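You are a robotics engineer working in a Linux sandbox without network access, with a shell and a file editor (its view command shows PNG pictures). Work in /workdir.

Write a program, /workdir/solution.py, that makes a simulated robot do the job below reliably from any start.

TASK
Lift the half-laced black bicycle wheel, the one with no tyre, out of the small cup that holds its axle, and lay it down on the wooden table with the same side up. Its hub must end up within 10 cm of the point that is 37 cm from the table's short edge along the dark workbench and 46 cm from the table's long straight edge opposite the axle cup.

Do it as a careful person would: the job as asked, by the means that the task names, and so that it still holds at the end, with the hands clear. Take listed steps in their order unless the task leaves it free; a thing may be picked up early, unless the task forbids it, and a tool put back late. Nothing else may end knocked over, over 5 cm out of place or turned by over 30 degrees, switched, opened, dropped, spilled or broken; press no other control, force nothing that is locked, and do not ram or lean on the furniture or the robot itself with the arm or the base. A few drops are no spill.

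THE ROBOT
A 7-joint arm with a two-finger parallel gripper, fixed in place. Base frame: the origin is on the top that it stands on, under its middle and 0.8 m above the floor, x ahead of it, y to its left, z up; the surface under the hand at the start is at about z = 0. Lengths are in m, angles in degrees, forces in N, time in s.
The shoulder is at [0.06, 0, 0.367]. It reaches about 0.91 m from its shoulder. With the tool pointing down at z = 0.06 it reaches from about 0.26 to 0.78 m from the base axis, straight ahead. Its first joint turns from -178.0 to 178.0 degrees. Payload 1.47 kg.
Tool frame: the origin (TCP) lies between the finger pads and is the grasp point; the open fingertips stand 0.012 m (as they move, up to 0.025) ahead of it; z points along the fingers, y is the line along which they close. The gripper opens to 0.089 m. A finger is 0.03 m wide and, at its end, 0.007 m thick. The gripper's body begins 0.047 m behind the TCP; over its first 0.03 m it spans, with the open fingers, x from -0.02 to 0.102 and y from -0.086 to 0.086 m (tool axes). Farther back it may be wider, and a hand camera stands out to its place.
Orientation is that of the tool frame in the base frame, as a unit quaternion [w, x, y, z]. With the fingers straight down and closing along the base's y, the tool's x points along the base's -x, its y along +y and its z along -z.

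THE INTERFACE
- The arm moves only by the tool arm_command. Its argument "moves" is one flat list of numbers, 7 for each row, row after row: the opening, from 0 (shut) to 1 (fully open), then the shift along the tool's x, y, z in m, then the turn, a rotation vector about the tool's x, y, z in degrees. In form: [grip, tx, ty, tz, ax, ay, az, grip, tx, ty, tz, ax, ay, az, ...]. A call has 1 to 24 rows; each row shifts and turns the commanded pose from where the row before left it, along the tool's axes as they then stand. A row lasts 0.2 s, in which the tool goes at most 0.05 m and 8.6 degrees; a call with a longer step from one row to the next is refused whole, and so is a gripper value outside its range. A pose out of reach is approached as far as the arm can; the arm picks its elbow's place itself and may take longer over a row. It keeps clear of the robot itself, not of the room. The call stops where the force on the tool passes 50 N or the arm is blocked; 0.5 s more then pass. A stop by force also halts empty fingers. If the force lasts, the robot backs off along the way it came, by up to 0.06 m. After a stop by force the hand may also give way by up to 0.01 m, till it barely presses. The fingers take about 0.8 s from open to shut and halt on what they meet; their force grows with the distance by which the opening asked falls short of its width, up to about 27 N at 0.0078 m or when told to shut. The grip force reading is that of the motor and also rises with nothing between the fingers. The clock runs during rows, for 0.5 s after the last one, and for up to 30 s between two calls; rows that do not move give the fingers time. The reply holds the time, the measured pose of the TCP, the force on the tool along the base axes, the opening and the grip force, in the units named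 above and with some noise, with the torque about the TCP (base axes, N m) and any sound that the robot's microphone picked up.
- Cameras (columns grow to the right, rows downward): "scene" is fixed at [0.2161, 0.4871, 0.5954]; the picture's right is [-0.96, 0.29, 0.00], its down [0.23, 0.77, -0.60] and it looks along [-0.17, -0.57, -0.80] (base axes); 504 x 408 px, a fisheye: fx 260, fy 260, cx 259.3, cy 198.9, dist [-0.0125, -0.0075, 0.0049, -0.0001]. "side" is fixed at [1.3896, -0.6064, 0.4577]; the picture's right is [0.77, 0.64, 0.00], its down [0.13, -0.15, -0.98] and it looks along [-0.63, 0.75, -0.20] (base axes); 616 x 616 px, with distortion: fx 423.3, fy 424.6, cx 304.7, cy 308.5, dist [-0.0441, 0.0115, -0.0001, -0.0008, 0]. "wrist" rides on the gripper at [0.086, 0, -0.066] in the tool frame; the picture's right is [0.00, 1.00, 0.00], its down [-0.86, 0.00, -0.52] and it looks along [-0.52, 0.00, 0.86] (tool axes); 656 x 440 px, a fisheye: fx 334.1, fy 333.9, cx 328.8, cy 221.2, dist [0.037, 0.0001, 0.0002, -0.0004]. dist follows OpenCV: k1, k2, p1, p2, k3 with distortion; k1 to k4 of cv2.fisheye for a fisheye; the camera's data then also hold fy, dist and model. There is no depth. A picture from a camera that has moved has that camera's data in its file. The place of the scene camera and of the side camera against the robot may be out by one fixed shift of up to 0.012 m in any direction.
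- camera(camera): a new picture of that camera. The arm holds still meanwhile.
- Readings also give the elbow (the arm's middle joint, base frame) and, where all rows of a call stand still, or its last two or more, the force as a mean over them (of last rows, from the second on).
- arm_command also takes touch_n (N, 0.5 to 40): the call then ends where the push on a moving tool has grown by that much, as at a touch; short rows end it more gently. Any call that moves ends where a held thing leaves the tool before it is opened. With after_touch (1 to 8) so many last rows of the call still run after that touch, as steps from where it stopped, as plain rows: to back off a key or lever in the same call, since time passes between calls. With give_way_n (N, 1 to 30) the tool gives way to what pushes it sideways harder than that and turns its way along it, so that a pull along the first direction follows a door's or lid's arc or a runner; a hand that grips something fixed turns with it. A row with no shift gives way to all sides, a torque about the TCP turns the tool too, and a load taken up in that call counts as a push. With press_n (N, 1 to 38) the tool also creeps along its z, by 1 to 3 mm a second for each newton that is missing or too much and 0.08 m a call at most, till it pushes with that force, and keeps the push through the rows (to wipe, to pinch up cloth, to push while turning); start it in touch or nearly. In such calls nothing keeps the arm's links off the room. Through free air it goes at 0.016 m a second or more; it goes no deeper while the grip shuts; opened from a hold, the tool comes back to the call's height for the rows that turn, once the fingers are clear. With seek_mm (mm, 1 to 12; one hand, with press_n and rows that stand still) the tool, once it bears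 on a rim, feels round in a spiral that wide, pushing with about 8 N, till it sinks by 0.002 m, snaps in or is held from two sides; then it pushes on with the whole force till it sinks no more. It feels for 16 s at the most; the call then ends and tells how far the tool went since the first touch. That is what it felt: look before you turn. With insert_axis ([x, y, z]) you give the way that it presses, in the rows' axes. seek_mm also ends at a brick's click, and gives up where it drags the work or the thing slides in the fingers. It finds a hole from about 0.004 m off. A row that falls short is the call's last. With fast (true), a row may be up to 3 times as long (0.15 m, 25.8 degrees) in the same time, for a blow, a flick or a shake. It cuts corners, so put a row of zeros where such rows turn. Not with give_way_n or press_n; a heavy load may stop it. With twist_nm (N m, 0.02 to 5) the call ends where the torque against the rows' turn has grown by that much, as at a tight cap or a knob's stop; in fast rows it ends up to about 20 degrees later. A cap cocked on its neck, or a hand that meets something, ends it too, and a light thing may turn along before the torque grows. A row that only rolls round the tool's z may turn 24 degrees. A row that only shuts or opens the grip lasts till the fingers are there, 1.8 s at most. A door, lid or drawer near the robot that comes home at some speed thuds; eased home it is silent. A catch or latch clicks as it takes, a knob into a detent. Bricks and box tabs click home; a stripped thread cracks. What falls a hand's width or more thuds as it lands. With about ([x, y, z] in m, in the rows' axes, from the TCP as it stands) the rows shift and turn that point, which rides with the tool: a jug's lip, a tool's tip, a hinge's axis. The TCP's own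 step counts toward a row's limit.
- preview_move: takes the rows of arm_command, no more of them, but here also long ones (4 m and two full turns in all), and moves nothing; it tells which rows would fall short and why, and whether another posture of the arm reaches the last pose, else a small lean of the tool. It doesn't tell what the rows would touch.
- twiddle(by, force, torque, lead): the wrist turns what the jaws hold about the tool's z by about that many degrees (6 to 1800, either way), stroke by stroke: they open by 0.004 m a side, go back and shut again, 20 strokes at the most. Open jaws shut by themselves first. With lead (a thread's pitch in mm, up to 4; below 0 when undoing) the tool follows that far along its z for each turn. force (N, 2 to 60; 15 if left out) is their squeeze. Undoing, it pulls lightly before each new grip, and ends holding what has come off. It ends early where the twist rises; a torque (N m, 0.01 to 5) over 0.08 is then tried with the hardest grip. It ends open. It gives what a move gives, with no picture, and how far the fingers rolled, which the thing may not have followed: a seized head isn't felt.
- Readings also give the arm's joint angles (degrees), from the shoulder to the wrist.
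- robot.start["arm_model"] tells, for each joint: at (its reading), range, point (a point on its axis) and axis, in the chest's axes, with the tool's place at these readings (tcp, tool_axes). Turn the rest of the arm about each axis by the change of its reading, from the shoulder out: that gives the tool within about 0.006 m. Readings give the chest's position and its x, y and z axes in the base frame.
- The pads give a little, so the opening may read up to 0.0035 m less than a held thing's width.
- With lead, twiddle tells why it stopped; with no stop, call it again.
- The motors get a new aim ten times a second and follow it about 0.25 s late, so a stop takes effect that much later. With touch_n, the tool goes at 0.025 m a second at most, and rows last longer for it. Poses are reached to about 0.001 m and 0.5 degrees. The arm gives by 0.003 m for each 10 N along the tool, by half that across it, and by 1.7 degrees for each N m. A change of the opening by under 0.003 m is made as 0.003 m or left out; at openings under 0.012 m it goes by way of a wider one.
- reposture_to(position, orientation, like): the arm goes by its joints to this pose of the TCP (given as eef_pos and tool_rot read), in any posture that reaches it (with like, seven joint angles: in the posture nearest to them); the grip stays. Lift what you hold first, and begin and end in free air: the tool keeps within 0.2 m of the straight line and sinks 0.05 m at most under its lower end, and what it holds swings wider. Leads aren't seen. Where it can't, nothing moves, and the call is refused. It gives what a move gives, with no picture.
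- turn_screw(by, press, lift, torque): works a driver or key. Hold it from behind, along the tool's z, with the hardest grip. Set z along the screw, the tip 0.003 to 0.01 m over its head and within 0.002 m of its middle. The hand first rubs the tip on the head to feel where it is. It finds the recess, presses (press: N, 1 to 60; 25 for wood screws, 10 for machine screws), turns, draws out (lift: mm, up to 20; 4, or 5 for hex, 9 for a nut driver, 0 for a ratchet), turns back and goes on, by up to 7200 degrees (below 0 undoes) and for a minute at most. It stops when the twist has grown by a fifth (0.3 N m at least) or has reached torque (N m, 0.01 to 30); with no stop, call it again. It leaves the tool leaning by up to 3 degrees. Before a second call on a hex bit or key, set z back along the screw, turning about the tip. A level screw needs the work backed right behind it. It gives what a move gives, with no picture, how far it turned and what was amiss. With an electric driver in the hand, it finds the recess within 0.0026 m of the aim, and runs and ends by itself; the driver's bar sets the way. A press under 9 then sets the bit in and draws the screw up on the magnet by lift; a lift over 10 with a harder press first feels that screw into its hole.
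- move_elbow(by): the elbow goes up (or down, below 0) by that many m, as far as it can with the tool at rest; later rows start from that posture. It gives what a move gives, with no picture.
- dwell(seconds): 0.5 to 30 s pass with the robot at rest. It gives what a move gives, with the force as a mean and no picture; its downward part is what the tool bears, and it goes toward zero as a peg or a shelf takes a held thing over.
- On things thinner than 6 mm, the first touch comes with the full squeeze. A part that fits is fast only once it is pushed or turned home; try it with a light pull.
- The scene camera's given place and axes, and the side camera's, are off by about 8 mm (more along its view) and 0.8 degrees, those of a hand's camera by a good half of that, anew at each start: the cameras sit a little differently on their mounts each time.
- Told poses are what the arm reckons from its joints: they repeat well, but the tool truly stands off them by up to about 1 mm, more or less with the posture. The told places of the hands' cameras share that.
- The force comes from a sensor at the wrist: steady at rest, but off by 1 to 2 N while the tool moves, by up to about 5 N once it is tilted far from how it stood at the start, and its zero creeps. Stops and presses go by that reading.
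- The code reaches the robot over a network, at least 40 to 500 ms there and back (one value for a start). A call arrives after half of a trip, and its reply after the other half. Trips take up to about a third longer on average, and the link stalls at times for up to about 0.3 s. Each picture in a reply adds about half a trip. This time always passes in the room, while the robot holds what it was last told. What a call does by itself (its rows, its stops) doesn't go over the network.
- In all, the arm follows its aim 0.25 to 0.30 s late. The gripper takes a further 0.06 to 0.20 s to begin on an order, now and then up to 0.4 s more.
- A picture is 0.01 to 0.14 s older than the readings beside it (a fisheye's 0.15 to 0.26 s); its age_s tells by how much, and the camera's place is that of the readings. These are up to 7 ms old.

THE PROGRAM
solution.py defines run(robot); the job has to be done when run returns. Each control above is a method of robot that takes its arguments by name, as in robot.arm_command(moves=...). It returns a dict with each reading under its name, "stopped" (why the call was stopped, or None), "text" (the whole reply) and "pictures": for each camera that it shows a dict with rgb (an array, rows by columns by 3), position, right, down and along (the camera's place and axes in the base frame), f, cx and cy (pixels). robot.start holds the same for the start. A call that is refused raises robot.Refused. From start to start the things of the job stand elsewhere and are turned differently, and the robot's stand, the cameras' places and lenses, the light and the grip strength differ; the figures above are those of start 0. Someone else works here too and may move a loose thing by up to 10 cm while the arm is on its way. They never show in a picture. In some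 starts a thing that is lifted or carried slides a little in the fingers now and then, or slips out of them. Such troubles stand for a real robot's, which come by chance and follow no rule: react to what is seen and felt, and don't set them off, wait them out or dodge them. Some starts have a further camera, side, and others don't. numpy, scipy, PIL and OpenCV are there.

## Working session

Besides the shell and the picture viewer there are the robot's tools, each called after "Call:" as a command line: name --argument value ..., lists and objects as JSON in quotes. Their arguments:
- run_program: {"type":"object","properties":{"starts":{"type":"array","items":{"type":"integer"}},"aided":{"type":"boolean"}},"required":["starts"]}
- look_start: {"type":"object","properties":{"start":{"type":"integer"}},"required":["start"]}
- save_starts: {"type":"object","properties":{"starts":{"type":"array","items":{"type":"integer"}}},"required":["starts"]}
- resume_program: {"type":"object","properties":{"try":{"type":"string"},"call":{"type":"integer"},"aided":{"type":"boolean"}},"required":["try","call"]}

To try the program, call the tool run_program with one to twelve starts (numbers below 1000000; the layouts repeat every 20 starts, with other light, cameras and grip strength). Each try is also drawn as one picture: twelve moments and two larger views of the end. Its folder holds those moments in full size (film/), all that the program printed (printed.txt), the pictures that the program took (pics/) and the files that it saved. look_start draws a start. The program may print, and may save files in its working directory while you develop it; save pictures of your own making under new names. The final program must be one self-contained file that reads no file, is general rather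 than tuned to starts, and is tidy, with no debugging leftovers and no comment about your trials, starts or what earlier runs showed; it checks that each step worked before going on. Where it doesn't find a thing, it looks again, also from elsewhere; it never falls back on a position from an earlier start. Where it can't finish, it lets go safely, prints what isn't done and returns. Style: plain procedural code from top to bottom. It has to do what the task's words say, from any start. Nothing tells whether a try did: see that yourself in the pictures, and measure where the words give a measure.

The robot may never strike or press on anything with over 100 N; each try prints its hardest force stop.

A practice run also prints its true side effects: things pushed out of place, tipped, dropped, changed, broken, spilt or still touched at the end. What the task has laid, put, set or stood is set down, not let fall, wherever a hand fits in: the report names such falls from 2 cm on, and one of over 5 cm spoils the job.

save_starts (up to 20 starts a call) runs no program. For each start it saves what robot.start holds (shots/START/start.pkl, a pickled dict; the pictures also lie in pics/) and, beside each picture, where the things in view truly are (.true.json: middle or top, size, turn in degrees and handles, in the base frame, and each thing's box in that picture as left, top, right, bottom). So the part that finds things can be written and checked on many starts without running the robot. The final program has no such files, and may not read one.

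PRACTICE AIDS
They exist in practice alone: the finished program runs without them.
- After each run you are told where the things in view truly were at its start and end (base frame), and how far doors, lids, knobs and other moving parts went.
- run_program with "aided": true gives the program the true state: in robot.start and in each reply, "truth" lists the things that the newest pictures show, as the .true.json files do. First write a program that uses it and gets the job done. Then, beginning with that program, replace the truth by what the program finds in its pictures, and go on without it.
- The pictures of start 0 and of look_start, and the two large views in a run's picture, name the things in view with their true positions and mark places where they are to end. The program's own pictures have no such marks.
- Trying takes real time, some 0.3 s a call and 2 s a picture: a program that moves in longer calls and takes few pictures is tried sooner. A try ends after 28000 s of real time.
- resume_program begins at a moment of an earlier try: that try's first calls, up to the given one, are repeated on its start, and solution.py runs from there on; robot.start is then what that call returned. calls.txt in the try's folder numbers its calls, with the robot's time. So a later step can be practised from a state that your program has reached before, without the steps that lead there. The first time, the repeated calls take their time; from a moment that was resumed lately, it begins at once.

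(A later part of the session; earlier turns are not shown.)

View /workdir/runs/031_start4202/film.png

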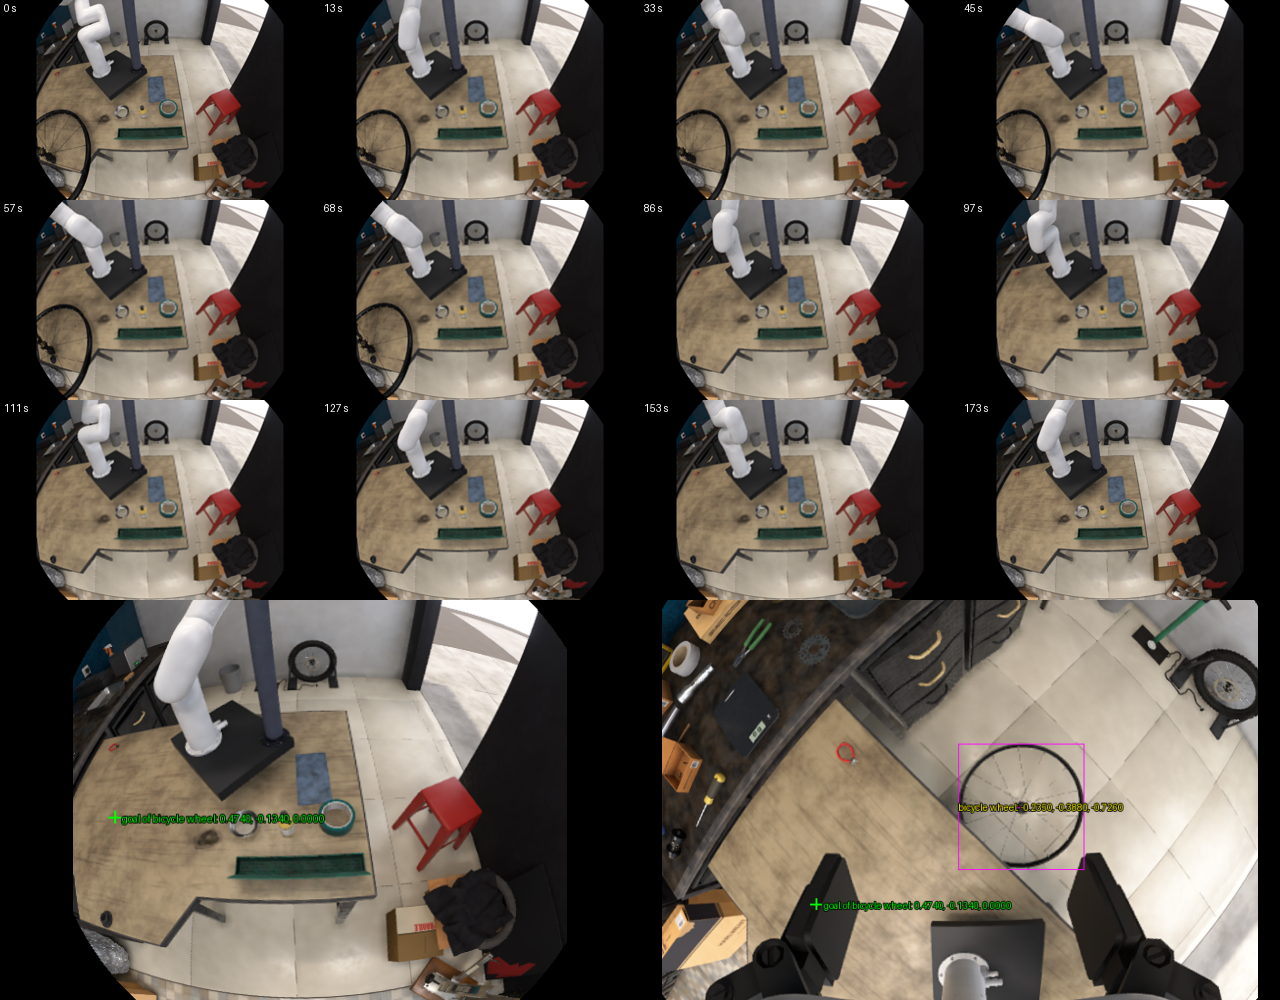

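```bash
cd /workdir; cat my/dev.py; echo ------; cat my/stress.py; cat my/show.sh
```

```text
"""Lift the bicycle wheel out of its axle cup and lay it on the table, same side up.

The wrist camera finds the rim and the table's edges. The hand takes the hub by
its brass freehub body, carries the wheel low over the table and sets it down by feel.
"""
import cv2
import numpy as np
from scipy.ndimage import map_coordinates, maximum_filter
from scipy.optimize import least_squares
from scipy.spatial.transform import Rotation

UP = np.array([0.0, 0.0, 1.0])
OPEN, SHUT = 1.0, 0.0

# The task.
FROM_SHORT_EDGE = 0.37
FROM_LONG_EDGE = 0.46
ACCEPTED_MISS = 0.07                # the task allows 0.10; the rest is left for measuring errors
ATTEMPTS = 15

# The wheel. Lengths along the axle count upward from the middle of the rim.
RIM_OUTER = 0.3175
RIM_MID = 0.308
RIM_SECTION = np.array([[RIM_OUTER, 0.0143], [0.3035, 0.0143], [0.2985, 0.005],
                        [0.2985, -0.005], [0.3035, -0.0143], [RIM_OUTER, -0.0143]])
AXLE_END = 0.074
GRASP_POINT = 0.061                 # just over the freehub body; the fingertips then stay clear of the flange
FREEHUB_RADIUS = 0.0165
FREEHUB_WIDTHS = (0.028, 0.039)     # openings that the gripper may read on it
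MOST_SLIDE = 0.010
LEAST_WEIGHT = 5.0
REST_HEIGHT = 0.076                 # of the middle, when the wheel rests on its axle's end and its rim
REST_TILT = np.radians(11.0)

# Carrying.
CUP_LIFT = 0.022                    # takes the axle's end over the cup's lip
PAST_CUP = 0.05
CARRY_LIFT = 0.012                  # so low that a wheel that slips stays between the fingers
CARRY_TILT = np.radians(9.5)        # the axle's end is lowest; a wheel that lands on its rim first rocks over

# The robot.
SHOULDER = np.array([0.06, 0.0, 0.0])
BASE_PLATE = np.array([[-0.20, -0.135], [0.145, 0.25]])
CAMERA_TILT = np.radians(31.0)
MOUNT_SPREAD = np.array([0.002, 0.002, 0.003, 0.004, 0.004, 0.004])
FULL_OPENING = 0.089
SURVEY_POSES = [[(-60, 0.48), (-20, 0.48), (20, 0.48)],         # bearing in degrees, reach
                [(40, 0.40), (0, 0.60), (-40, 0.58), (-90, 0.42)]]

# The top-down map of the table.
CELL = 0.005
MAP_ORIGIN = np.array([-0.5, -1.0, 0.0])
MAP_POINTS = MAP_ORIGIN + CELL * np.stack(np.meshgrid(np.arange(400), np.arange(400), [0]), -1)[:, :, 0]


# ---------------------------------------------------------------- geometry

def unit(vector):
    return vector / np.linalg.norm(vector, axis=-1, keepdims=True)


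def heading(angle):
    return np.stack([np.cos(angle), np.sin(angle), np.zeros_like(angle)], -1)


def bearing(vector):
    return np.arctan2(vector[1], vector[0])


def turn(rotation_vector):
    return Rotation.from_rotvec(rotation_vector).as_matrix()


def leaning(angle, tilt=REST_TILT):
    """The axle's direction when the wheel's low side lies at that bearing."""
    return np.cos(tilt) * UP + np.sin(tilt) * heading(angle)


def tool_axes(fingers, camera_side):
    x = unit(camera_side - fingers * (camera_side @ fingers))
    return np.column_stack([x, np.cross(fingers, x), fingers])


def tool_pose(reading):
    w, x, y, z = reading["tool_rot"]
    return np.array(reading["eef_pos"], float), Rotation.from_quat([x, y, z, w]).as_matrix()


def project(view, points, mount):
    """Fisheye pixels of base-frame points; mount is the camera's shift and turn off its told place."""
    axes = np.column_stack([view["right"], view["down"], view["along"]])
    local = ((points - view["position"]) @ axes - mount[:3]) @ turn(mount[3:])
    off_axis = np.hypot(local[..., 0], local[..., 1]) + 1e-9
    angle = np.arctan2(off_axis, local[..., 2])
    bent = angle * np.polyval([*view["dist"][::-1], 1.0], np.minimum(angle, 1.5) ** 2)
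    return local[..., :2] * (bent / off_axis)[..., None] * [view["f"], view["fy"]] + [view["cx"], view["cy"]]


def sample(image, pixels, order=1, outside=0.0):
    return map_coordinates(image, [pixels[..., 1], pixels[..., 0]], order=order, cval=outside)


def make_view(reading, picture):
    """A wrist picture with its grey values and a mask of what the open hand doesn't hide."""
    view = dict(picture)
    view["grey"] = cv2.GaussianBlur(view["rgb"].astype(np.float32).mean(2), (0, 0), 0.8)
    view["clear"] = np.zeros(view["grey"].shape, np.uint8)
    view["clear"][3:int(0.88 * len(view["clear"])), 3:-3] = 1
    position, axes = tool_pose(reading)
    for side in (-1, 1):
        finger = np.array([[x, side * y, z] for x in (-0.02, 0.018)
                           for y, z in ((0.04, 0.016), (0.056, 0.016), (0.04, -0.04), (0.064, -0.04))])
        outline = project(view, position + finger @ axes.T, np.zeros(6))
        cv2.fillConvexPoly(view["clear"], cv2.convexHull(outline.astype(np.int32)), 0)
    return view


# ---------------------------------------------------------------- finding the wheel

def radial_directions(axis, count):
    first = unit(np.cross([0.0, 1.0, 0.0], axis))
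    angles = np.linspace(0, 2 * np.pi, count, endpoint=False)[:, None]
    return np.cos(angles) * first + np.sin(angles) * np.cross(axis, first)


def search_rim(views, mount):
    """Rough middle and axis of the resting wheel: the pose that best covers a thin dark ring."""
    bands = []
    for view in views:
        grey = cv2.medianBlur(view["grey"], 5)
        around = cv2.morphologyEx(grey, cv2.MORPH_CLOSE, np.ones((25, 25), np.uint8))
        bands.append(np.clip(2 * (around - grey) / (around + 20), 0, 1) * view["clear"])
    centres = np.array([[x, y, REST_HEIGHT] for x in np.arange(0.2, 0.95, 0.012)
                        for y in np.arange(-0.7, 0.7, 0.012)])
    axes = [UP] + [leaning(angle) for angle in np.radians(np.arange(0, 360, 30))]
    scores = np.zeros((len(axes), len(centres)))
    for score, axis in zip(scores, axes):
        rings = centres[:, None] + RIM_MID * radial_directions(axis, 32)
        for view, band in zip(views, bands):
            score += sample(band, project(view, rings, mount), 0).mean(1)
    best_axis, best_centre = np.unravel_index(scores.argmax(), scores.shape)
    return centres[best_centre], axes[best_axis]


def rim_outline(view, centre, axis, mount):
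    """Pixels along the rim's inner and outer outline, and the normals that point off the rim."""
    radial = radial_directions(axis, 120)
    middle = project(view, centre + RIM_MID * radial, mount)
    normal = unit(np.roll(middle, 1, 0) - np.roll(middle, -1, 0))[:, ::-1] * [1, -1]
    corners = centre + RIM_SECTION[:, :1, None] * radial + RIM_SECTION[:, 1:, None] * axis
    reach = ((project(view, corners, mount) - middle) * normal).sum(-1)
    points = [middle + normal * extreme[:, None] for extreme in (reach.max(0), reach.min(0))]
    return np.vstack(points), np.vstack([normal, -normal])


def rim_edges(view, centre, axis, mount, window):
    """The strongest dark-to-light step within window pixels of each point of the expected outlines."""
    points, normals = rim_outline(view, centre, axis, mount)
    offsets = np.arange(-window - 1, window + 1.1, 0.5)
    pixels = points[:, None] + offsets[:, None] * normals[:, None]
    profile = sample(view["grey"], pixels)
    step = profile[:, 4:] - profile[:, :-4]
    rows, peak = np.arange(len(step)), step.argmax(1)
    visible = sample(view["clear"], pixels, 0).all(1)
    strong = step[rows, peak] > 8 + 0.1 * profile[rows, peak]
    found = visible & strong & (peak > 0) & (peak < step.shape[1] - 1)
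    return {"pixels": pixels[rows, peak + 2], "offsets": offsets[peak + 2], "normals": normals,
            "found": found, "visible": visible}


def fit_rim(views, centre, axis, mount, calibrate=False):
    """The wheel's middle and axis from the rim's outlines, or None where they don't fit.

    With calibrate, the camera's mount is fitted too, which takes views from several sides.
    """
    def unpack(x):
        return x[:3], unit(np.append(x[3:5], 1.0)), x[5:] if calibrate else mount

    def misfit(x, edges):
        gaps = [((rim_outline(view, *unpack(x))[0] - edge["pixels"]) * edge["normals"]).sum(1)[edge["found"]]
                for view, edge in zip(views, edges)]
        return np.concatenate(gaps)

    def cost(x, edges, scale):
        gaps = misfit(x, edges)
        terms = np.sign(gaps) * np.sqrt(np.log1p((gaps / scale) ** 2))
        if calibrate:
            return np.concatenate([terms, x[5:] / MOUNT_SPREAD, [(x[2] - REST_HEIGHT) / 0.0007]])
        return terms

    x = np.concatenate([centre, axis[:2] / axis[2], mount if calibrate else []])
    for window in (14, 10, 6, 4, 3):
        edges = [rim_edges(view, *unpack(x), window) for view in views]
        if sum(edge["found"].sum() for edge in edges) < 40:
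            return None
        x = least_squares(cost, x, args=(edges, window / 3), x_scale=0.01, max_nfev=20).x
    centre, axis, mount = unpack(x)
    agreeing = (np.abs(misfit(x, edges)) < 2).sum() / sum(edge["visible"].sum() for edge in edges)
    if agreeing < 0.55 or abs(centre[2] - REST_HEIGHT) > 0.04 or axis[2] < np.cos(np.radians(25)):
        return None
    return {"centre": centre, "axis": axis, "mount": mount}


def shows_rim(view, wheel, mount):
    """Whether the picture has the rim's outlines where the wheel's pose puts them."""
    edges = rim_edges(view, wheel["centre"], wheel["axis"], mount, 8)
    close = edges["found"] & (np.abs(edges["offsets"]) < 3)
    print(file=open("dbg.txt", "a"), *("DBG shows", close.sum(), edges["visible"].sum(), np.percentile(np.abs(edges["offsets"][edges["visible"]]), [50, 75])))
    return close.sum() > max(20, 0.55 * edges["visible"].sum())


def slide_in_fingers(view, reading, mount):
    """How far the top of the brass freehub body lies beyond the TCP: the step from the black cap to brass."""
    position, axes = tool_pose(reading)
    depths = np.arange(-0.02, 0.04, 0.001)
    facing = np.stack(np.meshgrid([FREEHUB_RADIUS], np.linspace(-0.007, 0.007, 9), depths), -1)[:, 0]
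    red_over_blue = view["rgb"][..., 0].astype(float) - view["rgb"][..., 2]
    brass = sample(red_over_blue, project(view, position + facing @ axes.T, mount)).mean(0)
    step = np.convolve(brass, np.repeat([1, -1], 8), "valid")
    print(file=open("dbg.txt", "a"), *("DBG slide", round(depths[step.argmax() + 8], 4), round(step.max() / 8, 1)))
    return depths[step.argmax() + 8]


# ---------------------------------------------------------------- finding the table

def map_table(views, mount):
    """Top-down maps of warmth (log red over blue) and log brightness; NaN where no picture shows them."""
    total, count = np.zeros(MAP_POINTS.shape), np.zeros(MAP_POINTS.shape[:2])
    for view in views:
        pixels = project(view, MAP_POINTS, mount).astype(np.float32)
        smooth = cv2.GaussianBlur(view["rgb"].astype(np.float32), (0, 0), 1.0)
        seen = sample(view["clear"], pixels, 0)
        total += np.log(cv2.remap(smooth, pixels, None, cv2.INTER_LINEAR) + 8) * seen[..., None]
        count += seen
    colour = total / np.where(count > 0, count, np.nan)[..., None]
    return colour[..., 0] - colour[..., 2], colour.mean(2)


def read_map(layer, points):
    return sample(layer, (points - MAP_ORIGIN)[..., :2] / CELL, outside=np.nan)


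def find_table(views, cup, mount):
    """The goal, from the corner of the workbench's edge and the long edge far from the cup, or None.

    The wood is warmer in colour than what lies beyond both edges, and brighter than the workbench.
    """
    warmth, brightness = map_table(views, mount)

    def drop(values, full, axis):
        step = np.roll(values, 2, axis) - np.roll(values, -2, axis)
        return np.tanh(np.maximum(np.nan_to_num(step), 0) / full)

    def mean_before(values, length, axis):
        count = int(length / CELL)
        sums = np.cumsum(values, axis)
        return np.maximum(sums - np.roll(sums, count, axis), 0) / count

    def best_corner(angle, side):
        to_bench, to_long = heading(angle), heading(angle + side * np.pi / 2)
        points = (cup * [1, 1, 0] + np.arange(-0.5, 1.0, CELL)[:, None, None] * to_bench
                  + np.arange(-0.1, 1.2, CELL)[None, :, None] * to_long)
        warm, bright = read_map(warmth, points), read_map(brightness, points)
        short_edge = mean_before(drop(warm, 0.2, 0) * drop(bright, 0.8, 0), 0.65, 1)
        long_edge = mean_before(drop(warm, 0.15, 1), 0.55, 0)
        score = np.sqrt(short_edge * long_edge)
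        best = np.unravel_index(score.argmax(), score.shape)
        return {"score": score[best], "corner": points[best], "to_bench": to_bench, "to_long": to_long,
                "angle": angle, "side": side}

    table = max((best_corner(angle, side) for angle in np.radians(np.arange(0, 360, 3)) for side in (-1, 1)),
                key=lambda corner: corner["score"])
    table = max((best_corner(table["angle"] + change, table["side"])
                 for change in np.radians(np.arange(-3, 3.1, 0.5))), key=lambda corner: corner["score"])
    if table["score"] < 0.35:
        return None
    table["goal"] = table["corner"] - FROM_SHORT_EDGE * table["to_bench"] - FROM_LONG_EDGE * table["to_long"]
    return table


def choose_spot(table):
    """The place nearest to the goal where the rim keeps off the robot's base plate and the workbench."""
    offsets = np.array([reach * heading(angle) for reach in np.arange(0, 0.046, 0.005)
                        for angle in np.radians(np.arange(0, 360, 10))])
    spots = table["goal"] + offsets
    to_plate = np.linalg.norm(spots[:, :2] - np.clip(spots[:, :2], *BASE_PLATE), axis=1)
    to_edge = (table["corner"] - spots) @ table["to_bench"]
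    room = np.minimum(np.minimum(to_plate, to_edge) - RIM_OUTER, 0.04)
    return spots[np.argmax(room - 0.1 * np.linalg.norm(offsets, axis=1))]


def choose_lean(views, table, spot, mount):
    """The bearing for the rim's low side: toward the long edge, or aside from it to find bare wood."""
    warmth, brightness = map_table(views, mount)
    wood = spot + 0.15 * heading(bearing(table["to_long"]) + np.linspace(-1.5, 1.5, 60))
    strange = ((np.abs(warmth - np.nanmedian(read_map(warmth, wood))) > 0.25)
               | (np.abs(brightness - np.nanmedian(read_map(brightness, wood))) > 0.6))
    cluttered = maximum_filter(strange, 9).astype(float)
    changes = np.radians(np.arange(-75, 76, 15))
    leans = bearing(table["to_long"]) + changes
    low_arcs = spot + RIM_MID * heading(leans[:, None] + np.radians(np.arange(-36, 37, 2)))
    clutter = np.nan_to_num(read_map(cluttered, low_arcs), nan=1.0).mean(1)
    return leans[np.argmin(clutter + 0.03 * np.abs(changes))]


# ---------------------------------------------------------------- moving

def send(arm, rows, **options):
    """Run rows at the present grip; tell whether all of them ran."""
    for first in range(0, len(rows), 24):
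        moves = [float(value) for row in rows[first:first + 24] for value in (arm["grip"], *row)]
        arm["reading"] = arm["robot"].arm_command(moves=moves, **options)
        if arm["reading"]["stopped"]:
            print(file=open("dbg.txt", "a"), *("DBG stop", arm["reading"]["stopped"], arm["reading"]["eef_pos"], arm["reading"]["force"], arm["reading"]["opening"]))
            return False
    return True


def move(arm, position, axes=None, step=0.04, degrees=8.0, **options):
    """Go straight to a pose, by at most step and degrees a row; tell whether nothing stopped the move."""
    start, start_axes = tool_pose(arm["reading"])
    rotation = np.zeros(3) if axes is None else Rotation.from_matrix(start_axes.T @ axes).as_rotvec()
    count = int(max(np.linalg.norm(position - start) / step, np.degrees(np.linalg.norm(rotation)) / degrees)) + 1
    rows = [[*((position - start) / count) @ start_axes @ turn(rotation * i / count), *np.degrees(rotation / count)]
            for i in range(count)]
    return send(arm, rows, **options)


def reach(arm, position, axes):
    """Move through free air, and check the arrival."""
    for _ in range(2):
        if not move(arm, position, axes):
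            break
        arrived, arrived_axes = tool_pose(arm["reading"])
        if np.linalg.norm(arrived - position) < 0.01 and np.trace(arrived_axes.T @ axes) > 2.99:
            return
    raise RuntimeError(f"the arm did not get to {np.round(position, 2)}")


def set_grip(arm, grip):
    arm["grip"] = grip
    send(arm, [np.zeros(6)])


def steady_force(arm):
    arm["reading"] = arm["robot"].dwell(seconds=0.5)
    r = arm["reading"]; print(file=open("dbg.txt", "a"), *("DBG weigh", r["time_s"], r["eef_pos"], r["force"], r["torque"], r["opening"], r["grasp_force"], r.get("sound")))
    return np.array(arm["reading"]["force"], float)


def weigh(arm):
    """The downward and the sideways load on the hand, in N."""
    load = steady_force(arm) - arm["empty_force"]
    return -load[2], np.linalg.norm(load[:2])


def look(arm, wait=0.5):
    arm["reading"] = arm["robot"].dwell(seconds=wait)
    return make_view(arm["reading"], arm["robot"].camera(camera="wrist")["pictures"]["wrist"])


def rise(arm, height):
    position, _ = tool_pose(arm["reading"])
    if position[2] < height and not move(arm, np.append(position[:2], height)):
        raise RuntimeError("the hand was stopped on its way up")


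def survey(arm, poses):
    """Pictures straight down from high over the table, with the wrist joint in the middle of its range."""
    rise(arm, 0.40)
    views = []
    for degrees, distance in poses:
        outward = heading(np.radians(degrees))
        position = SHOULDER + distance * outward + 0.62 * UP
        axes = tool_axes(np.sin(CAMERA_TILT) * outward - np.cos(CAMERA_TILT) * UP, outward)
        if views:
            reach(arm, position, axes)
        else:
            arm["reading"] = arm["robot"].reposture_to(
                position=position.tolist(), orientation=np.roll(Rotation.from_matrix(axes).as_quat(), 1).tolist(),
                like=[degrees, 0, 0, 90, 0, 60, 0])
            if arm["reading"]["stopped"]:
                raise RuntimeError("the arm was stopped on its way to look at the table")
        views.append(look(arm))
    return views


def hover(arm, centre, roll, height):
    """Point the hand at the hub from the robot's side, its camera turned by roll from the outward direction."""
    outward = bearing(centre - SHOULDER)
    toward_hand = leaning(outward + np.pi)
    now = bearing(tool_pose(arm["reading"])[1][:, 0]) - outward
    across_middle = np.sin(now) * np.sin(roll) < 0
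    for angle in [0.0, roll] if across_middle else [roll]:
        reach(arm, centre + (AXLE_END + height) * toward_hand, tool_axes(-toward_hand, heading(outward + angle)))


# ---------------------------------------------------------------- the steps of the job

def find_wheel(arm, calibrate=False):
    """The pose of the wheel at rest, and the pictures from high up in which it was found.

    It is measured from two opposite sides over its hub, and must still be there some seconds later.
    """
    for rounds in (1, 2, 2):
        views = [view for poses in SURVEY_POSES[:rounds] for view in survey(arm, poses)]
        wheel = fit_rim(views, *search_rim(views, arm["mount"]), arm["mount"], calibrate)
        if wheel is None:
            continue
        close_views = []
        for roll in (np.pi / 2, -np.pi / 2):
            hover(arm, wheel["centre"], roll, 0.18)
            close_views.append(look(arm))
        wheel = fit_rim(views + close_views, wheel["centre"], wheel["axis"], wheel["mount"], calibrate)
        print(file=open("dbg.txt", "a"), *("DBG fine", wheel and (np.round(wheel["centre"], 4), np.degrees(bearing(wheel["axis"])).round(), np.degrees(np.arccos(wheel["axis"][2])).round(1), np.round(1000 * wheel["mount"]))))
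        if wheel is not None and shows_rim(look(arm, wait=2), wheel, wheel["mount"]):
            arm["mount"] = wheel["mount"]
            return wheel, views
    raise RuntimeError("it was not found at rest in the pictures")


def holds_freehub(arm):
    """Whether the opening and the picture both tell that the pads lie on the freehub body."""
    if not FREEHUB_WIDTHS[0] < arm["reading"]["opening"] < FREEHUB_WIDTHS[1]:
        return False
    view = look(arm)
    return slide_in_fingers(view, arm["reading"], arm["mount"]) < MOST_SLIDE


def grasp(arm, wheel, lean):
    """Take the freehub body from above; tell whether the fingers have it.

    They close along the lean that the wheel is to have, so that it cannot swing between the pads.
    """
    outward = bearing(wheel["centre"] - SHOULDER)
    hover(arm, wheel["centre"], (lean - outward) % np.pi - np.pi / 2, 0.11)
    if not shows_rim(look(arm), wheel, arm["mount"]):
        return False
    axes = tool_axes(-wheel["axis"], tool_pose(arm["reading"])[1][:, 0])
    reach(arm, wheel["centre"] + (AXLE_END + 0.03) * wheel["axis"], axes)
    if not move(arm, wheel["centre"] + GRASP_POINT * wheel["axis"], axes, step=0.005, touch_n=5):
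        return False
    arm["empty_force"] = steady_force(arm)
    set_grip(arm, SHUT)
    return holds_freehub(arm)


def hangs_well(arm):
    """Whether the hand bears the whole wheel, with nothing in its way, and still holds it well."""
    weight, push = weigh(arm)
    return weight > LEAST_WEIGHT and push < 4 and holds_freehub(arm)


def lift(arm, wheel, in_cup):
    """Draw the wheel up along its axle; tell whether nothing stopped it. in_cup is its pose in the cup.

    At the cup it goes on down its slope, and only a firm push stops that: it must not be left on the cup's lip.
    """
    position, axes = tool_pose(arm["reading"])
    offset = wheel["centre"] - in_cup["centre"]
    if np.linalg.norm(offset[:2]) > 0.025:
        return move(arm, position + CARRY_LIFT * wheel["axis"], step=0.005)
    axis, downhill = (leaning(bearing(in_cup["axis"]), CARRY_TILT + angle) for angle in (0, np.pi / 2))
    top = position + (CUP_LIFT - offset[2]) * wheel["axis"] + (GRASP_POINT + AXLE_END) * (axis - wheel["axis"])
    if not move(arm, top, tool_axes(-axis, axes[:, 0]), step=0.005, degrees=0.8) or not hangs_well(arm):
        return False
    return move(arm, top + PAST_CUP * downhill, step=0.005, touch_n=18)


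def carry(arm, spot, lean):
    """Give the wheel its lean and bring it low over the table to the spot, for as long as it hangs well."""
    axis = leaning(lean, CARRY_TILT)
    end = spot + REST_HEIGHT * UP + (GRASP_POINT + CARRY_LIFT) * axis
    end_axes = tool_axes(-axis, tool_pose(arm["reading"])[1][:, 0])
    for _ in range(15):
        position, axes = tool_pose(arm["reading"])
        distance = np.linalg.norm(end - position)
        if distance < 0.005 or not hangs_well(arm):
            return
        swing = axis + axes[:, 2]
        if np.linalg.norm(swing) > np.radians(3):
            target = position + (GRASP_POINT + AXLE_END) * swing
        else:
            target = np.append((position + min(1.0, 0.115 / distance) * (end - position))[:2], end[2])
        move(arm, target, end_axes, step=0.005, degrees=0.8, touch_n=6)


def grips_something(arm):
    return arm["grip"] == SHUT and arm["reading"]["opening"] > 0.005


def set_down(arm):
    """Lower the wheel along its axle till it touches, then creep straight down till the hand bears nothing.

    Tell whether the wheel was held all the way down.
    """
    if not grips_something(arm):
        return False
    hanging = weigh(arm)[0] > LEAST_WEIGHT
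    if hanging:
        position, axes = tool_pose(arm["reading"])
        way = position[2] - (REST_HEIGHT + GRASP_POINT - 0.012)
        move(arm, position + way * axes[:, 2], step=0.002, touch_n=4)
    for _ in range(20):
        weight, _ = weigh(arm)
        if weight < 1.0:
            return hanging and arm["reading"]["opening"] > FREEHUB_WIDTHS[0]
        move(arm, tool_pose(arm["reading"])[0] - (0.0004 + 0.00025 * weight) * UP)
    raise RuntimeError("the table did not take the wheel's weight")


def let_go(arm):
    """Open and draw back along the axle.

    The wheel nearly balances on its axle's end, so the loosened fingers first ease it onto its rim.
    """
    if grips_something(arm):
        opening = arm["reading"]["opening"]
        on_top_edge = opening > FREEHUB_WIDTHS[0] and not holds_freehub(arm)
        set_grip(arm, min(OPEN, (opening + 0.005) / FULL_OPENING))
        if not on_top_edge:             # the fingertips may stand on the flange or on top of the freehub body
            send(arm, [[0, 0, -0.005, 0, 0, 0]])
        position, axes = tool_pose(arm["reading"])
        downhill = -np.sign(axes[2, 1]) * axes[:, 1]
        move(arm, position + 0.015 * downhill, step=0.001, touch_n=3)
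        arm["reading"] = arm["robot"].dwell(seconds=2)
        print(file=open("dbg.txt", "a"), *("DBG nudge", np.round(1000 * (tool_pose(arm["reading"])[0] - position) @ downhill, 1), np.round(arm["reading"]["force"] - arm["empty_force"], 1)))
    set_grip(arm, OPEN)
    position, axes = tool_pose(arm["reading"])
    if arm["reading"]["opening"] < 0.08 or not move(arm, position - 0.06 * axes[:, 2], step=0.01):
        raise RuntimeError("the hand did not come free of the wheel")
    rise(arm, 0.35)


def lies_at(wheel, goal):
    """Whether the wheel rests on its axle's end and its rim, with the hub near the goal."""
    return (np.linalg.norm((wheel["centre"] - goal)[:2]) < ACCEPTED_MISS
            and abs(wheel["centre"][2] - REST_HEIGHT) < 0.01
            and abs(np.arccos(wheel["axis"][2]) - REST_TILT) < np.radians(3))


def move_wheel(arm):
    """Do the job; give the hub's measured distance from the goal."""
    wheel, views = find_wheel(arm, calibrate=True)
    in_cup = wheel
    table = find_table(views, in_cup["centre"], arm["mount"])
    if table is None:
        views += survey(arm, SURVEY_POSES[1])
        table = find_table(views, in_cup["centre"], arm["mount"])
    if table is None:
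        raise RuntimeError("the table's edges were not found")
    spot = choose_spot(table)
    lean = choose_lean(views, table, spot, arm["mount"])
    print(file=open("dbg.txt", "a"), *("DBG lean", np.degrees(lean), table["score"], table["goal"], spot))

    for _ in range(ATTEMPTS):
        if grasp(arm, wheel, lean) and lift(arm, wheel, in_cup):
            carry(arm, spot, lean)
        laid = set_down(arm)
        let_go(arm)
        wheel, _ = find_wheel(arm)
        if laid and lies_at(wheel, table["goal"]):
            return np.linalg.norm((wheel["centre"] - table["goal"])[:2])
        print("The wheel has not been laid at its place yet.")
    raise RuntimeError(f"{ATTEMPTS} attempts did not bring it there")


def run(robot):
    arm = {"robot": robot, "reading": robot.start, "grip": OPEN, "mount": np.zeros(6), "empty_force": np.zeros(3)}
    try:
        miss = move_wheel(arm)
        print(f"Done: the wheel lies on the table, its hub {100 * miss:.1f} cm from the goal.")
        return
    except (RuntimeError, robot.Refused) as trouble:
        print(f"Not done: the wheel is not known to lie at its place, because {trouble}.")
    try:
        set_down(arm)
        let_go(arm)
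    except (RuntimeError, robot.Refused) as trouble:
        print(f"The hand may not be clear, because {trouble}.")
------


# --- test harness: emulated slips near the cup
import os
_run = run
_rng = np.random.default_rng(int.from_bytes(os.urandom(4), "little"))
class _Wrap:
    def __init__(self, robot):
        self._r = robot; self.start = robot.start; self.Refused = robot.Refused; self.n = 0
    def _log(self, r, tag):
        for t in r.get("truth", []) or []:
            if t["name"] == "bicycle wheel":
                print("DBG truth", tag, t["centre"], t.get("tilt"), t["foot_top_z"], file=open("dbg.txt", "a"))
    def camera(self, **k):
        return self._r.camera(**k)
    def dwell(self, **k):
        return self._r.dwell(**k)
    def reposture_to(self, **k):
        return self._r.reposture_to(**k)
    def arm_command(self, **k):
        rows = np.array(k["moves"]).reshape(-1, 7)
        inject = k.get("touch_n") in (6, 18) and self.n < 2 and len(rows) > 8
        if inject:
            self.n += 1
            at = int(_rng.integers(0, 7))
            rows[at:at + 2, 0] = 0.415
            k["moves"] = rows.ravel().tolist()
            print("DBG inject row", at, "of", len(rows), file=open("dbg.txt", "a"))
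        r = self._r.arm_command(**k)
        if inject:
            print("DBG after", r["stopped"] and r["stopped"][:30], r["eef_pos"], r["force"], r["opening"], file=open("dbg.txt", "a"))
            stopped = r["stopped"]
            r = self._r.arm_command(moves=[0, 0, 0, 0, 0, 0, 0]); r["stopped"] = stopped
            self._log(self._r.camera(camera="wrist"), "slip")
        return r
def run(robot):
    _run(_Wrap(robot))
for s in "$@"; do echo == $s; sed -E 's/DBG //; s/array//g; s/np.float64//g; s/; the commanded pose.*(got|one) \[/ [/; s/the force on the tool changed by as much as was asked/touch/; s/ None$//' runs/$s/dbg.txt | cut -c1-130; done
```

```bash
cd /workdir; bash my/show.sh 031_start4202; cat runs/031_start4202/calls.txt | cut -c1-200 | sed -n 25,60p
```

```text
== 031_start4202
fine (([0.6547, 0.1854, 0.0766]), (-135.0), (10.7), ([ 0., -0., -3., -3., -4., -1.]))
shows 110 128 [0.  0.5]
lean -135.0 0.7639225399516143 [ 0.47791564 -0.1257689   0.        ] [ 0.5038964 -0.1107689  0.       ]
shows 81 92 [0.5 0.5]
weigh 44.6 [0.6462, 0.1774, 0.1369] [0.2, 0.1, 0.2] [-0.02, 0.05, 0.01] 0.0887 0.0
slide 0.003 35.5
weigh 52.1 [0.6452, 0.1765, 0.1584] [0.2, -0.3, -8.4] [-0.02, 0.11, 0.01] 0.0348 28.1
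slide 0.002 34.1
inject row 6 of 11
after None [0.6145, 0.1442, 0.1573] [2.8, 2.7, 6.8] 0.0187
truth slip [0.625, 0.156, 0.074] 10 [-0.071, 0.219]
weigh 59.7 [0.6144, 0.1442, 0.1573] [2.6, 3.1, 7.0] [0.02, 0.04, -0.1] 0.0187 27.4
weigh 61.0 [0.6139, 0.1449, 0.1574] [2.1, 2.8, 6.8] [0.13, -0.13, -0.09] 0.0187 27.5
weigh 62.3 [0.614, 0.1448, 0.1574] [3.3, 3.1, 6.5] [0.29, -0.16, -0.07] 0.0187 28.7
stop stopped in row 9: touch [0.6077, 0.1386, 0.1573] [-0.6, -0.1, 3.0] 0.0232
nudge 4.3 [-0.7 -0.4  4. ]
25 44.6 s dwell
26 46.5 s arm_command
27 47.8 s dwell
28 48.1 s camera
29 50.9 s arm_command
30 52.1 s dwell
31 53.4 s dwell
32 53.8 s camera
33 57.0 s arm_command
34 58.0 s arm_command
35 58.3 s camera
36 59.7 s dwell
37 61.0 s dwell
38 62.3 s dwell
39 64.7 s arm_command
40 65.8 s arm_command
41 68.5 s arm_command
42 71.2 s dwell
43 73.0 s arm_command
44 75.1 s arm_command
45 76.8 s arm_command
46 78.0 s arm_command
47 80.9 s reposture_to
48 82.2 s dwell
49 82.5 s camera
50 86.0 s arm_command
51 87.3 s dwell
52 87.6 s camera
53 90.6 s arm_command
54 91.8 s dwell
55 92.1 s camera
56 96.1 s reposture_to
57 97.4 s dwell
58 97.7 s camera
59 101.2 s arm_command
60 102.5 s dwell
```

```bash
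cd /workdir; for d in runs/031_* runs/030_*; do bash my/show.sh $(basename $d) | grep "==\|inject\|after\|nudge"; done
```

```text
== 031_start4202
inject row 6 of 11
after None [0.6145, 0.1442, 0.1573] [2.8, 2.7, 6.8] 0.0187
nudge 4.3 [-0.7 -0.4  4. ]
== 031_start4204
inject row 4 of 10
after None [0.61, 0.0717, 0.1474] [0.0, -0.4, -2.8] 0.0324
nudge 3.0 [0.2 0.2 0.5]
inject row 6 of 23
after stopped in row 8: the force on [0.5967, 0.0418, 0.1461] [-0.1, -0.8, 0.1] 0.0373
nudge 6.7 [-0.1  0.1 -0.2]
nudge 1.8 [ 0.2 -0.1  0. ]
== 031_start4205
inject row 2 of 10
after None [0.6479, 0.1072, 0.1492] [-0.2, -0.2, -2.6] 0.0328
nudge 6.0 [0.2 0.2 0. ]
inject row 5 of 23
after stopped in row 7: the force on [0.6363, 0.08, 0.1484] [0.1, -0.3, 0.2] 0.0372
nudge 4.4 [ 0.1  0.3 -0.2]
nudge 3.7 [-0.2 -0.1  0. ]
nudge 4.9 [0.6 0.9 0.5]
nudge 5.1 [ 0.1  0.  -0.2]
== 031_start4206
inject row 2 of 11
after None [0.6803, 0.0724, 0.1477] [0.6, 0.3, -2.8] 0.0326
nudge 4.3 [ 0.4  0.3 -0.3]
inject row 2 of 23
after stopped in row 4: the force on [0.6768, 0.0615, 0.147] [-0.1, 0.2, 0.0] 0.0371
nudge 4.2 [ 0.1  0.1 -0.1]
nudge 5.3 [1.1 0.9 0.9]
== 031_start4207
inject row 1 of 10
after None [0.5745, 0.1068, 0.1487] [0.5, -0.1, -2.5] 0.0324
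nudge 7.6 [ 0.1 -0.1  0. ]
inject row 3 of 24
after stopped in row 5: the force on [0.5645, 0.0846, 0.1461] [-0.2, -0.8, 0.2] 0.0372
nudge 6.7 [0.2 0.3 0. ]
nudge 1.3 [ 0.2  0.2 -0.2]
== 031_start4208
inject row 1 of 11
after None [0.6116, 0.1436, 0.1504] [0.2, -0.1, -2.0] 0.0324
nudge 7.3 [0.8 0.6 0.5]
inject row 4 of 24
after stopped in row 6: the force on [0.6013, 0.1245, 0.1465] [0.4, 0.2, 0.0] 0.0372
nudge 5.6 [-0.1  0.   0. ]
nudge 7.9 [-0.1  0.2  0. ]
== 031_start4210
inject row 3 of 10
after None [0.6461, 0.1085, 0.1483] [-0.2, -0.1, -2.5] 0.0328
nudge 2.3 [-0.1  0.1 -0.3]
inject row 0 of 24
after stopped in row 2: the force on [0.6499, 0.1053, 0.146] [0.1, 0.2, 0.2] 0.0372
nudge 7.0 [ 0.1 -0.1  0.1]
nudge 1.9 [ 0.2 -0.1  0. ]
== 031_start4211
inject row 0 of 10
after stopped in row 5: the force on [0.6748, 0.1398, 0.162] [1.3, -0.3, 0.4] 0.0189
nudge 2.5 [1.2 0.8 0.4]
inject row 1 of 11
after None [0.644, 0.1064, 0.1499] [0.4, -0.5, -1.9] 0.0317
nudge 4.5 [-0.1  0.1  0.3]
nudge 1.8 [-0.2  0.2 -0.2]
== 031_start4213
inject row 2 of 10
after None [0.6468, 0.1061, 0.1493] [0.5, 0.0, -2.3] 0.0328
nudge 2.6 [0.4 0.1 0.2]
inject row 1 of 23
after stopped in row 3: the force on [0.643, 0.1, 0.1452] [-0.1, -0.4, -0.4] 0.0371
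nudge 5.3 [ 0.2  0.1 -0.1]
nudge 4.3 [0.8 0.7 0.2]
== 031_start4215
inject row 0 of 11
after stopped in row 5: the force on [0.6056, 0.1381, 0.161] [0.4, -0.5, 0.3] 0.0187
nudge 2.4 [1.  0.8 0.5]
inject row 1 of 11
after None [0.5737, 0.1058, 0.1465] [-0.2, -0.2, -2.4] 0.0323
nudge 12.4 [-0.1  0.3 -0.2]
nudge 4.4 [ 0.1  0.1 -0.1]
== 031_start4216
inject row 1 of 10
after None [0.6475, 0.1759, 0.1487] [0.3, 0.4, -2.2] 0.0328
nudge 4.5 [ 0.4 -0.2 -0.1]
inject row 5 of 23
after stopped in row 3: the force on [0.6426, 0.168, 0.147] [-0.1, 0.1, 0.3] 0.0352
nudge 2.1 [0.1 0.  0.2]
nudge 6.2 [0.1 0.  0. ]
== 031_start4218
inject row 4 of 11
after None [0.7176, 0.1059, 0.1479] [0.5, -0.3, -1.9] 0.0318
nudge 3.2 [ 0.2  0.1 -0.4]
inject row 1 of 24
after stopped in row 3: the force on [0.7164, 0.1013, 0.1454] [0.3, -0.2, 0.7] 0.0374
nudge 4.8 [ 0.1  0.7 -0.1]
nudge 5.6 [-0.2  0.  -0.2]
== 030_start4202
inject row 4 of 11
after None [0.6119, 0.1412, 0.1486] [-0.3, -0.3, -2.4] 0.0325
nudge 3.3 [0.  0.1 0. ]
nudge 2.8 [0.8 0.8 0.2]
inject row 2 of 23
after stopped in row 4: the force on [0.6073, 0.1319, 0.1467] [-0.2, -0.1, 0.6] 0.0372
nudge 6.8 [0.4 0.7 0.8]
nudge 4.5 [1.1 0.5 0.2]
nudge 5.3 [1.2 1.  0.5]
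nudge 3.2 [0.7 0.9 0.3]
== 030_start4204
inject row 1 of 11
after None [0.6116, 0.0718, 0.1495] [0.1, 0.0, -2.6] 0.0327
nudge 3.8 [ 0.4  0.  -0.2]
inject row 1 of 23
after stopped in row 3: the force on [0.6077, 0.0619, 0.145] [0.1, -0.2, 0.0] 0.0373
nudge 5.5 [ 0.  -0.1  0.2]
nudge 0.2 [0.1 0.1 0. ]
== 030_start4205
inject row 1 of 11
after None [0.6496, 0.1067, 0.1496] [0.3, 0.1, -2.4] 0.0333
nudge 3.4 [0.2 0.8 0.7]
inject row 4 of 24
after stopped in row 6: the force on [0.6407, 0.0894, 0.1475] [-0.1, -0.3, 0.1] 0.0372
nudge 2.6 [0.1 0.2 0. ]
nudge -1.1 [-0.8  0.7  4.5]
== 030_start4206
inject row 3 of 11
after stopped in row 6: the force on [0.7032, 0.0942, 0.159] [-2.9, -1.6, 1.5] 0.0323
nudge -0.0 [-0.8 -0.5 -1. ]
inject row 5 of 11
after None [0.6731, 0.0616, 0.1582] [2.8, 3.4, 5.0] 0.0189
nudge 1.4 [-0.1  0.3  0.4]
nudge 0.0 [ 0.2  0.3 -0.5]
== 030_start4207
inject row 3 of 10
after None [0.5743, 0.1069, 0.1486] [0.3, -0.2, -2.2] 0.0324
nudge 6.8 [0.2 0.  0.3]
inject row 6 of 23
after stopped in row 8: the force on [0.5631, 0.0726, 0.1463] [-0.1, -0.5, -0.1] 0.0372
nudge 4.4 [ 0.4 -0.1 -0.2]
nudge 3.1 [-0.1 -0.3  0.2]
== 030_start4208
inject row 5 of 11
after None [0.6146, 0.1449, 0.1585] [2.2, 2.6, 4.0] 0.0188
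nudge 3.1 [ 0.2  0.  -0.1]
inject row 0 of 24
after stopped in row 2: the force on [0.6145, 0.1457, 0.149] [0.4, 0.3, -0.1] 0.0368
nudge 3.4 [0.4 0.3 0. ]
nudge 0.4 [-0.3 -0.1  0.1]
== 030_start4210
inject row 6 of 11
after None [0.6492, 0.1094, 0.1559] [3.1, 3.3, 4.7] 0.0291
nudge 1.3 [-0.1  0.5  0. ]
inject row 2 of 23
after stopped in row 4: the force on [0.6484, 0.1051, 0.1469] [0.1, 0.2, 0.0] 0.0372
nudge 5.2 [0.4 0.3 0.1]
nudge 0.9 [ 0.1  0.  -0.4]
== 030_start4211
inject row 6 of 10
after stopped in row 10: the force o [0.6548, 0.1146, 0.1592] [-0.9, -1.4, 2.8] 0.0189
nudge 9.4 [0.5 0.7 0.1]
inject row 0 of 24
after stopped in row 2: the force on [0.65, 0.1123, 0.1465] [0.1, -1.1, 0.4] 0.0371
nudge 5.3 [0.2 0.3 0.2]
nudge 0.4 [-0.3  0.4  0.4]
== 030_start4213
inject row 2 of 10
after None [0.6449, 0.1084, 0.1486] [0.1, 0.3, -2.5] 0.0328
nudge 2.9 [-0.1 -0.1  0.1]
inject row 6 of 24
after stopped in row 8: the force on [0.6303, 0.0816, 0.147] [-0.2, -0.1, 0.4] 0.0371
nudge 6.5 [0.2 0.3 0.1]
nudge 5.3 [0.6 0.8 0.6]
== 030_start4215
inject row 4 of 10
after None [0.5785, 0.1091, 0.158] [4.1, 4.2, 7.6] 0.0187
nudge 7.5 [-0.1 -0.6  4.4]
inject row 6 of 23
after stopped in row 8: the force on [0.5601, 0.0734, 0.1447] [0.1, 0.1, 0.2] 0.0371
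nudge 5.1 [0.2 0.8 0.2]
nudge 2.8 [-0.2  0.4  0.5]
== 030_start4216
inject row 4 of 11
after None [0.6492, 0.1798, 0.1566] [3.2, 3.9, 4.8] 0.0295
nudge 0.6 [0.5 0.2 0. ]
inject row 2 of 23
after stopped in row 4: the force on [0.6473, 0.1722, 0.1471] [0.1, 0.2, 0.3] 0.0372
nudge 3.3 [0.9 0.4 0.1]
nudge 1.8 [-0.3  0.3  2.4]
== 030_start4218
inject row 2 of 10
after None [0.7174, 0.1068, 0.1465] [0.6, -0.2, -2.3] 0.0326
nudge 4.0 [ 0.   0.3 -0.1]
inject row 1 of 24
after stopped in row 3: the force on [0.7154, 0.1006, 0.1463] [0.4, -0.7, 0.5] 0.0374
nudge 4.6 [-0.4  0.2 -0.2]
nudge 0.9 [ 0.  -0.5  2.4]
```

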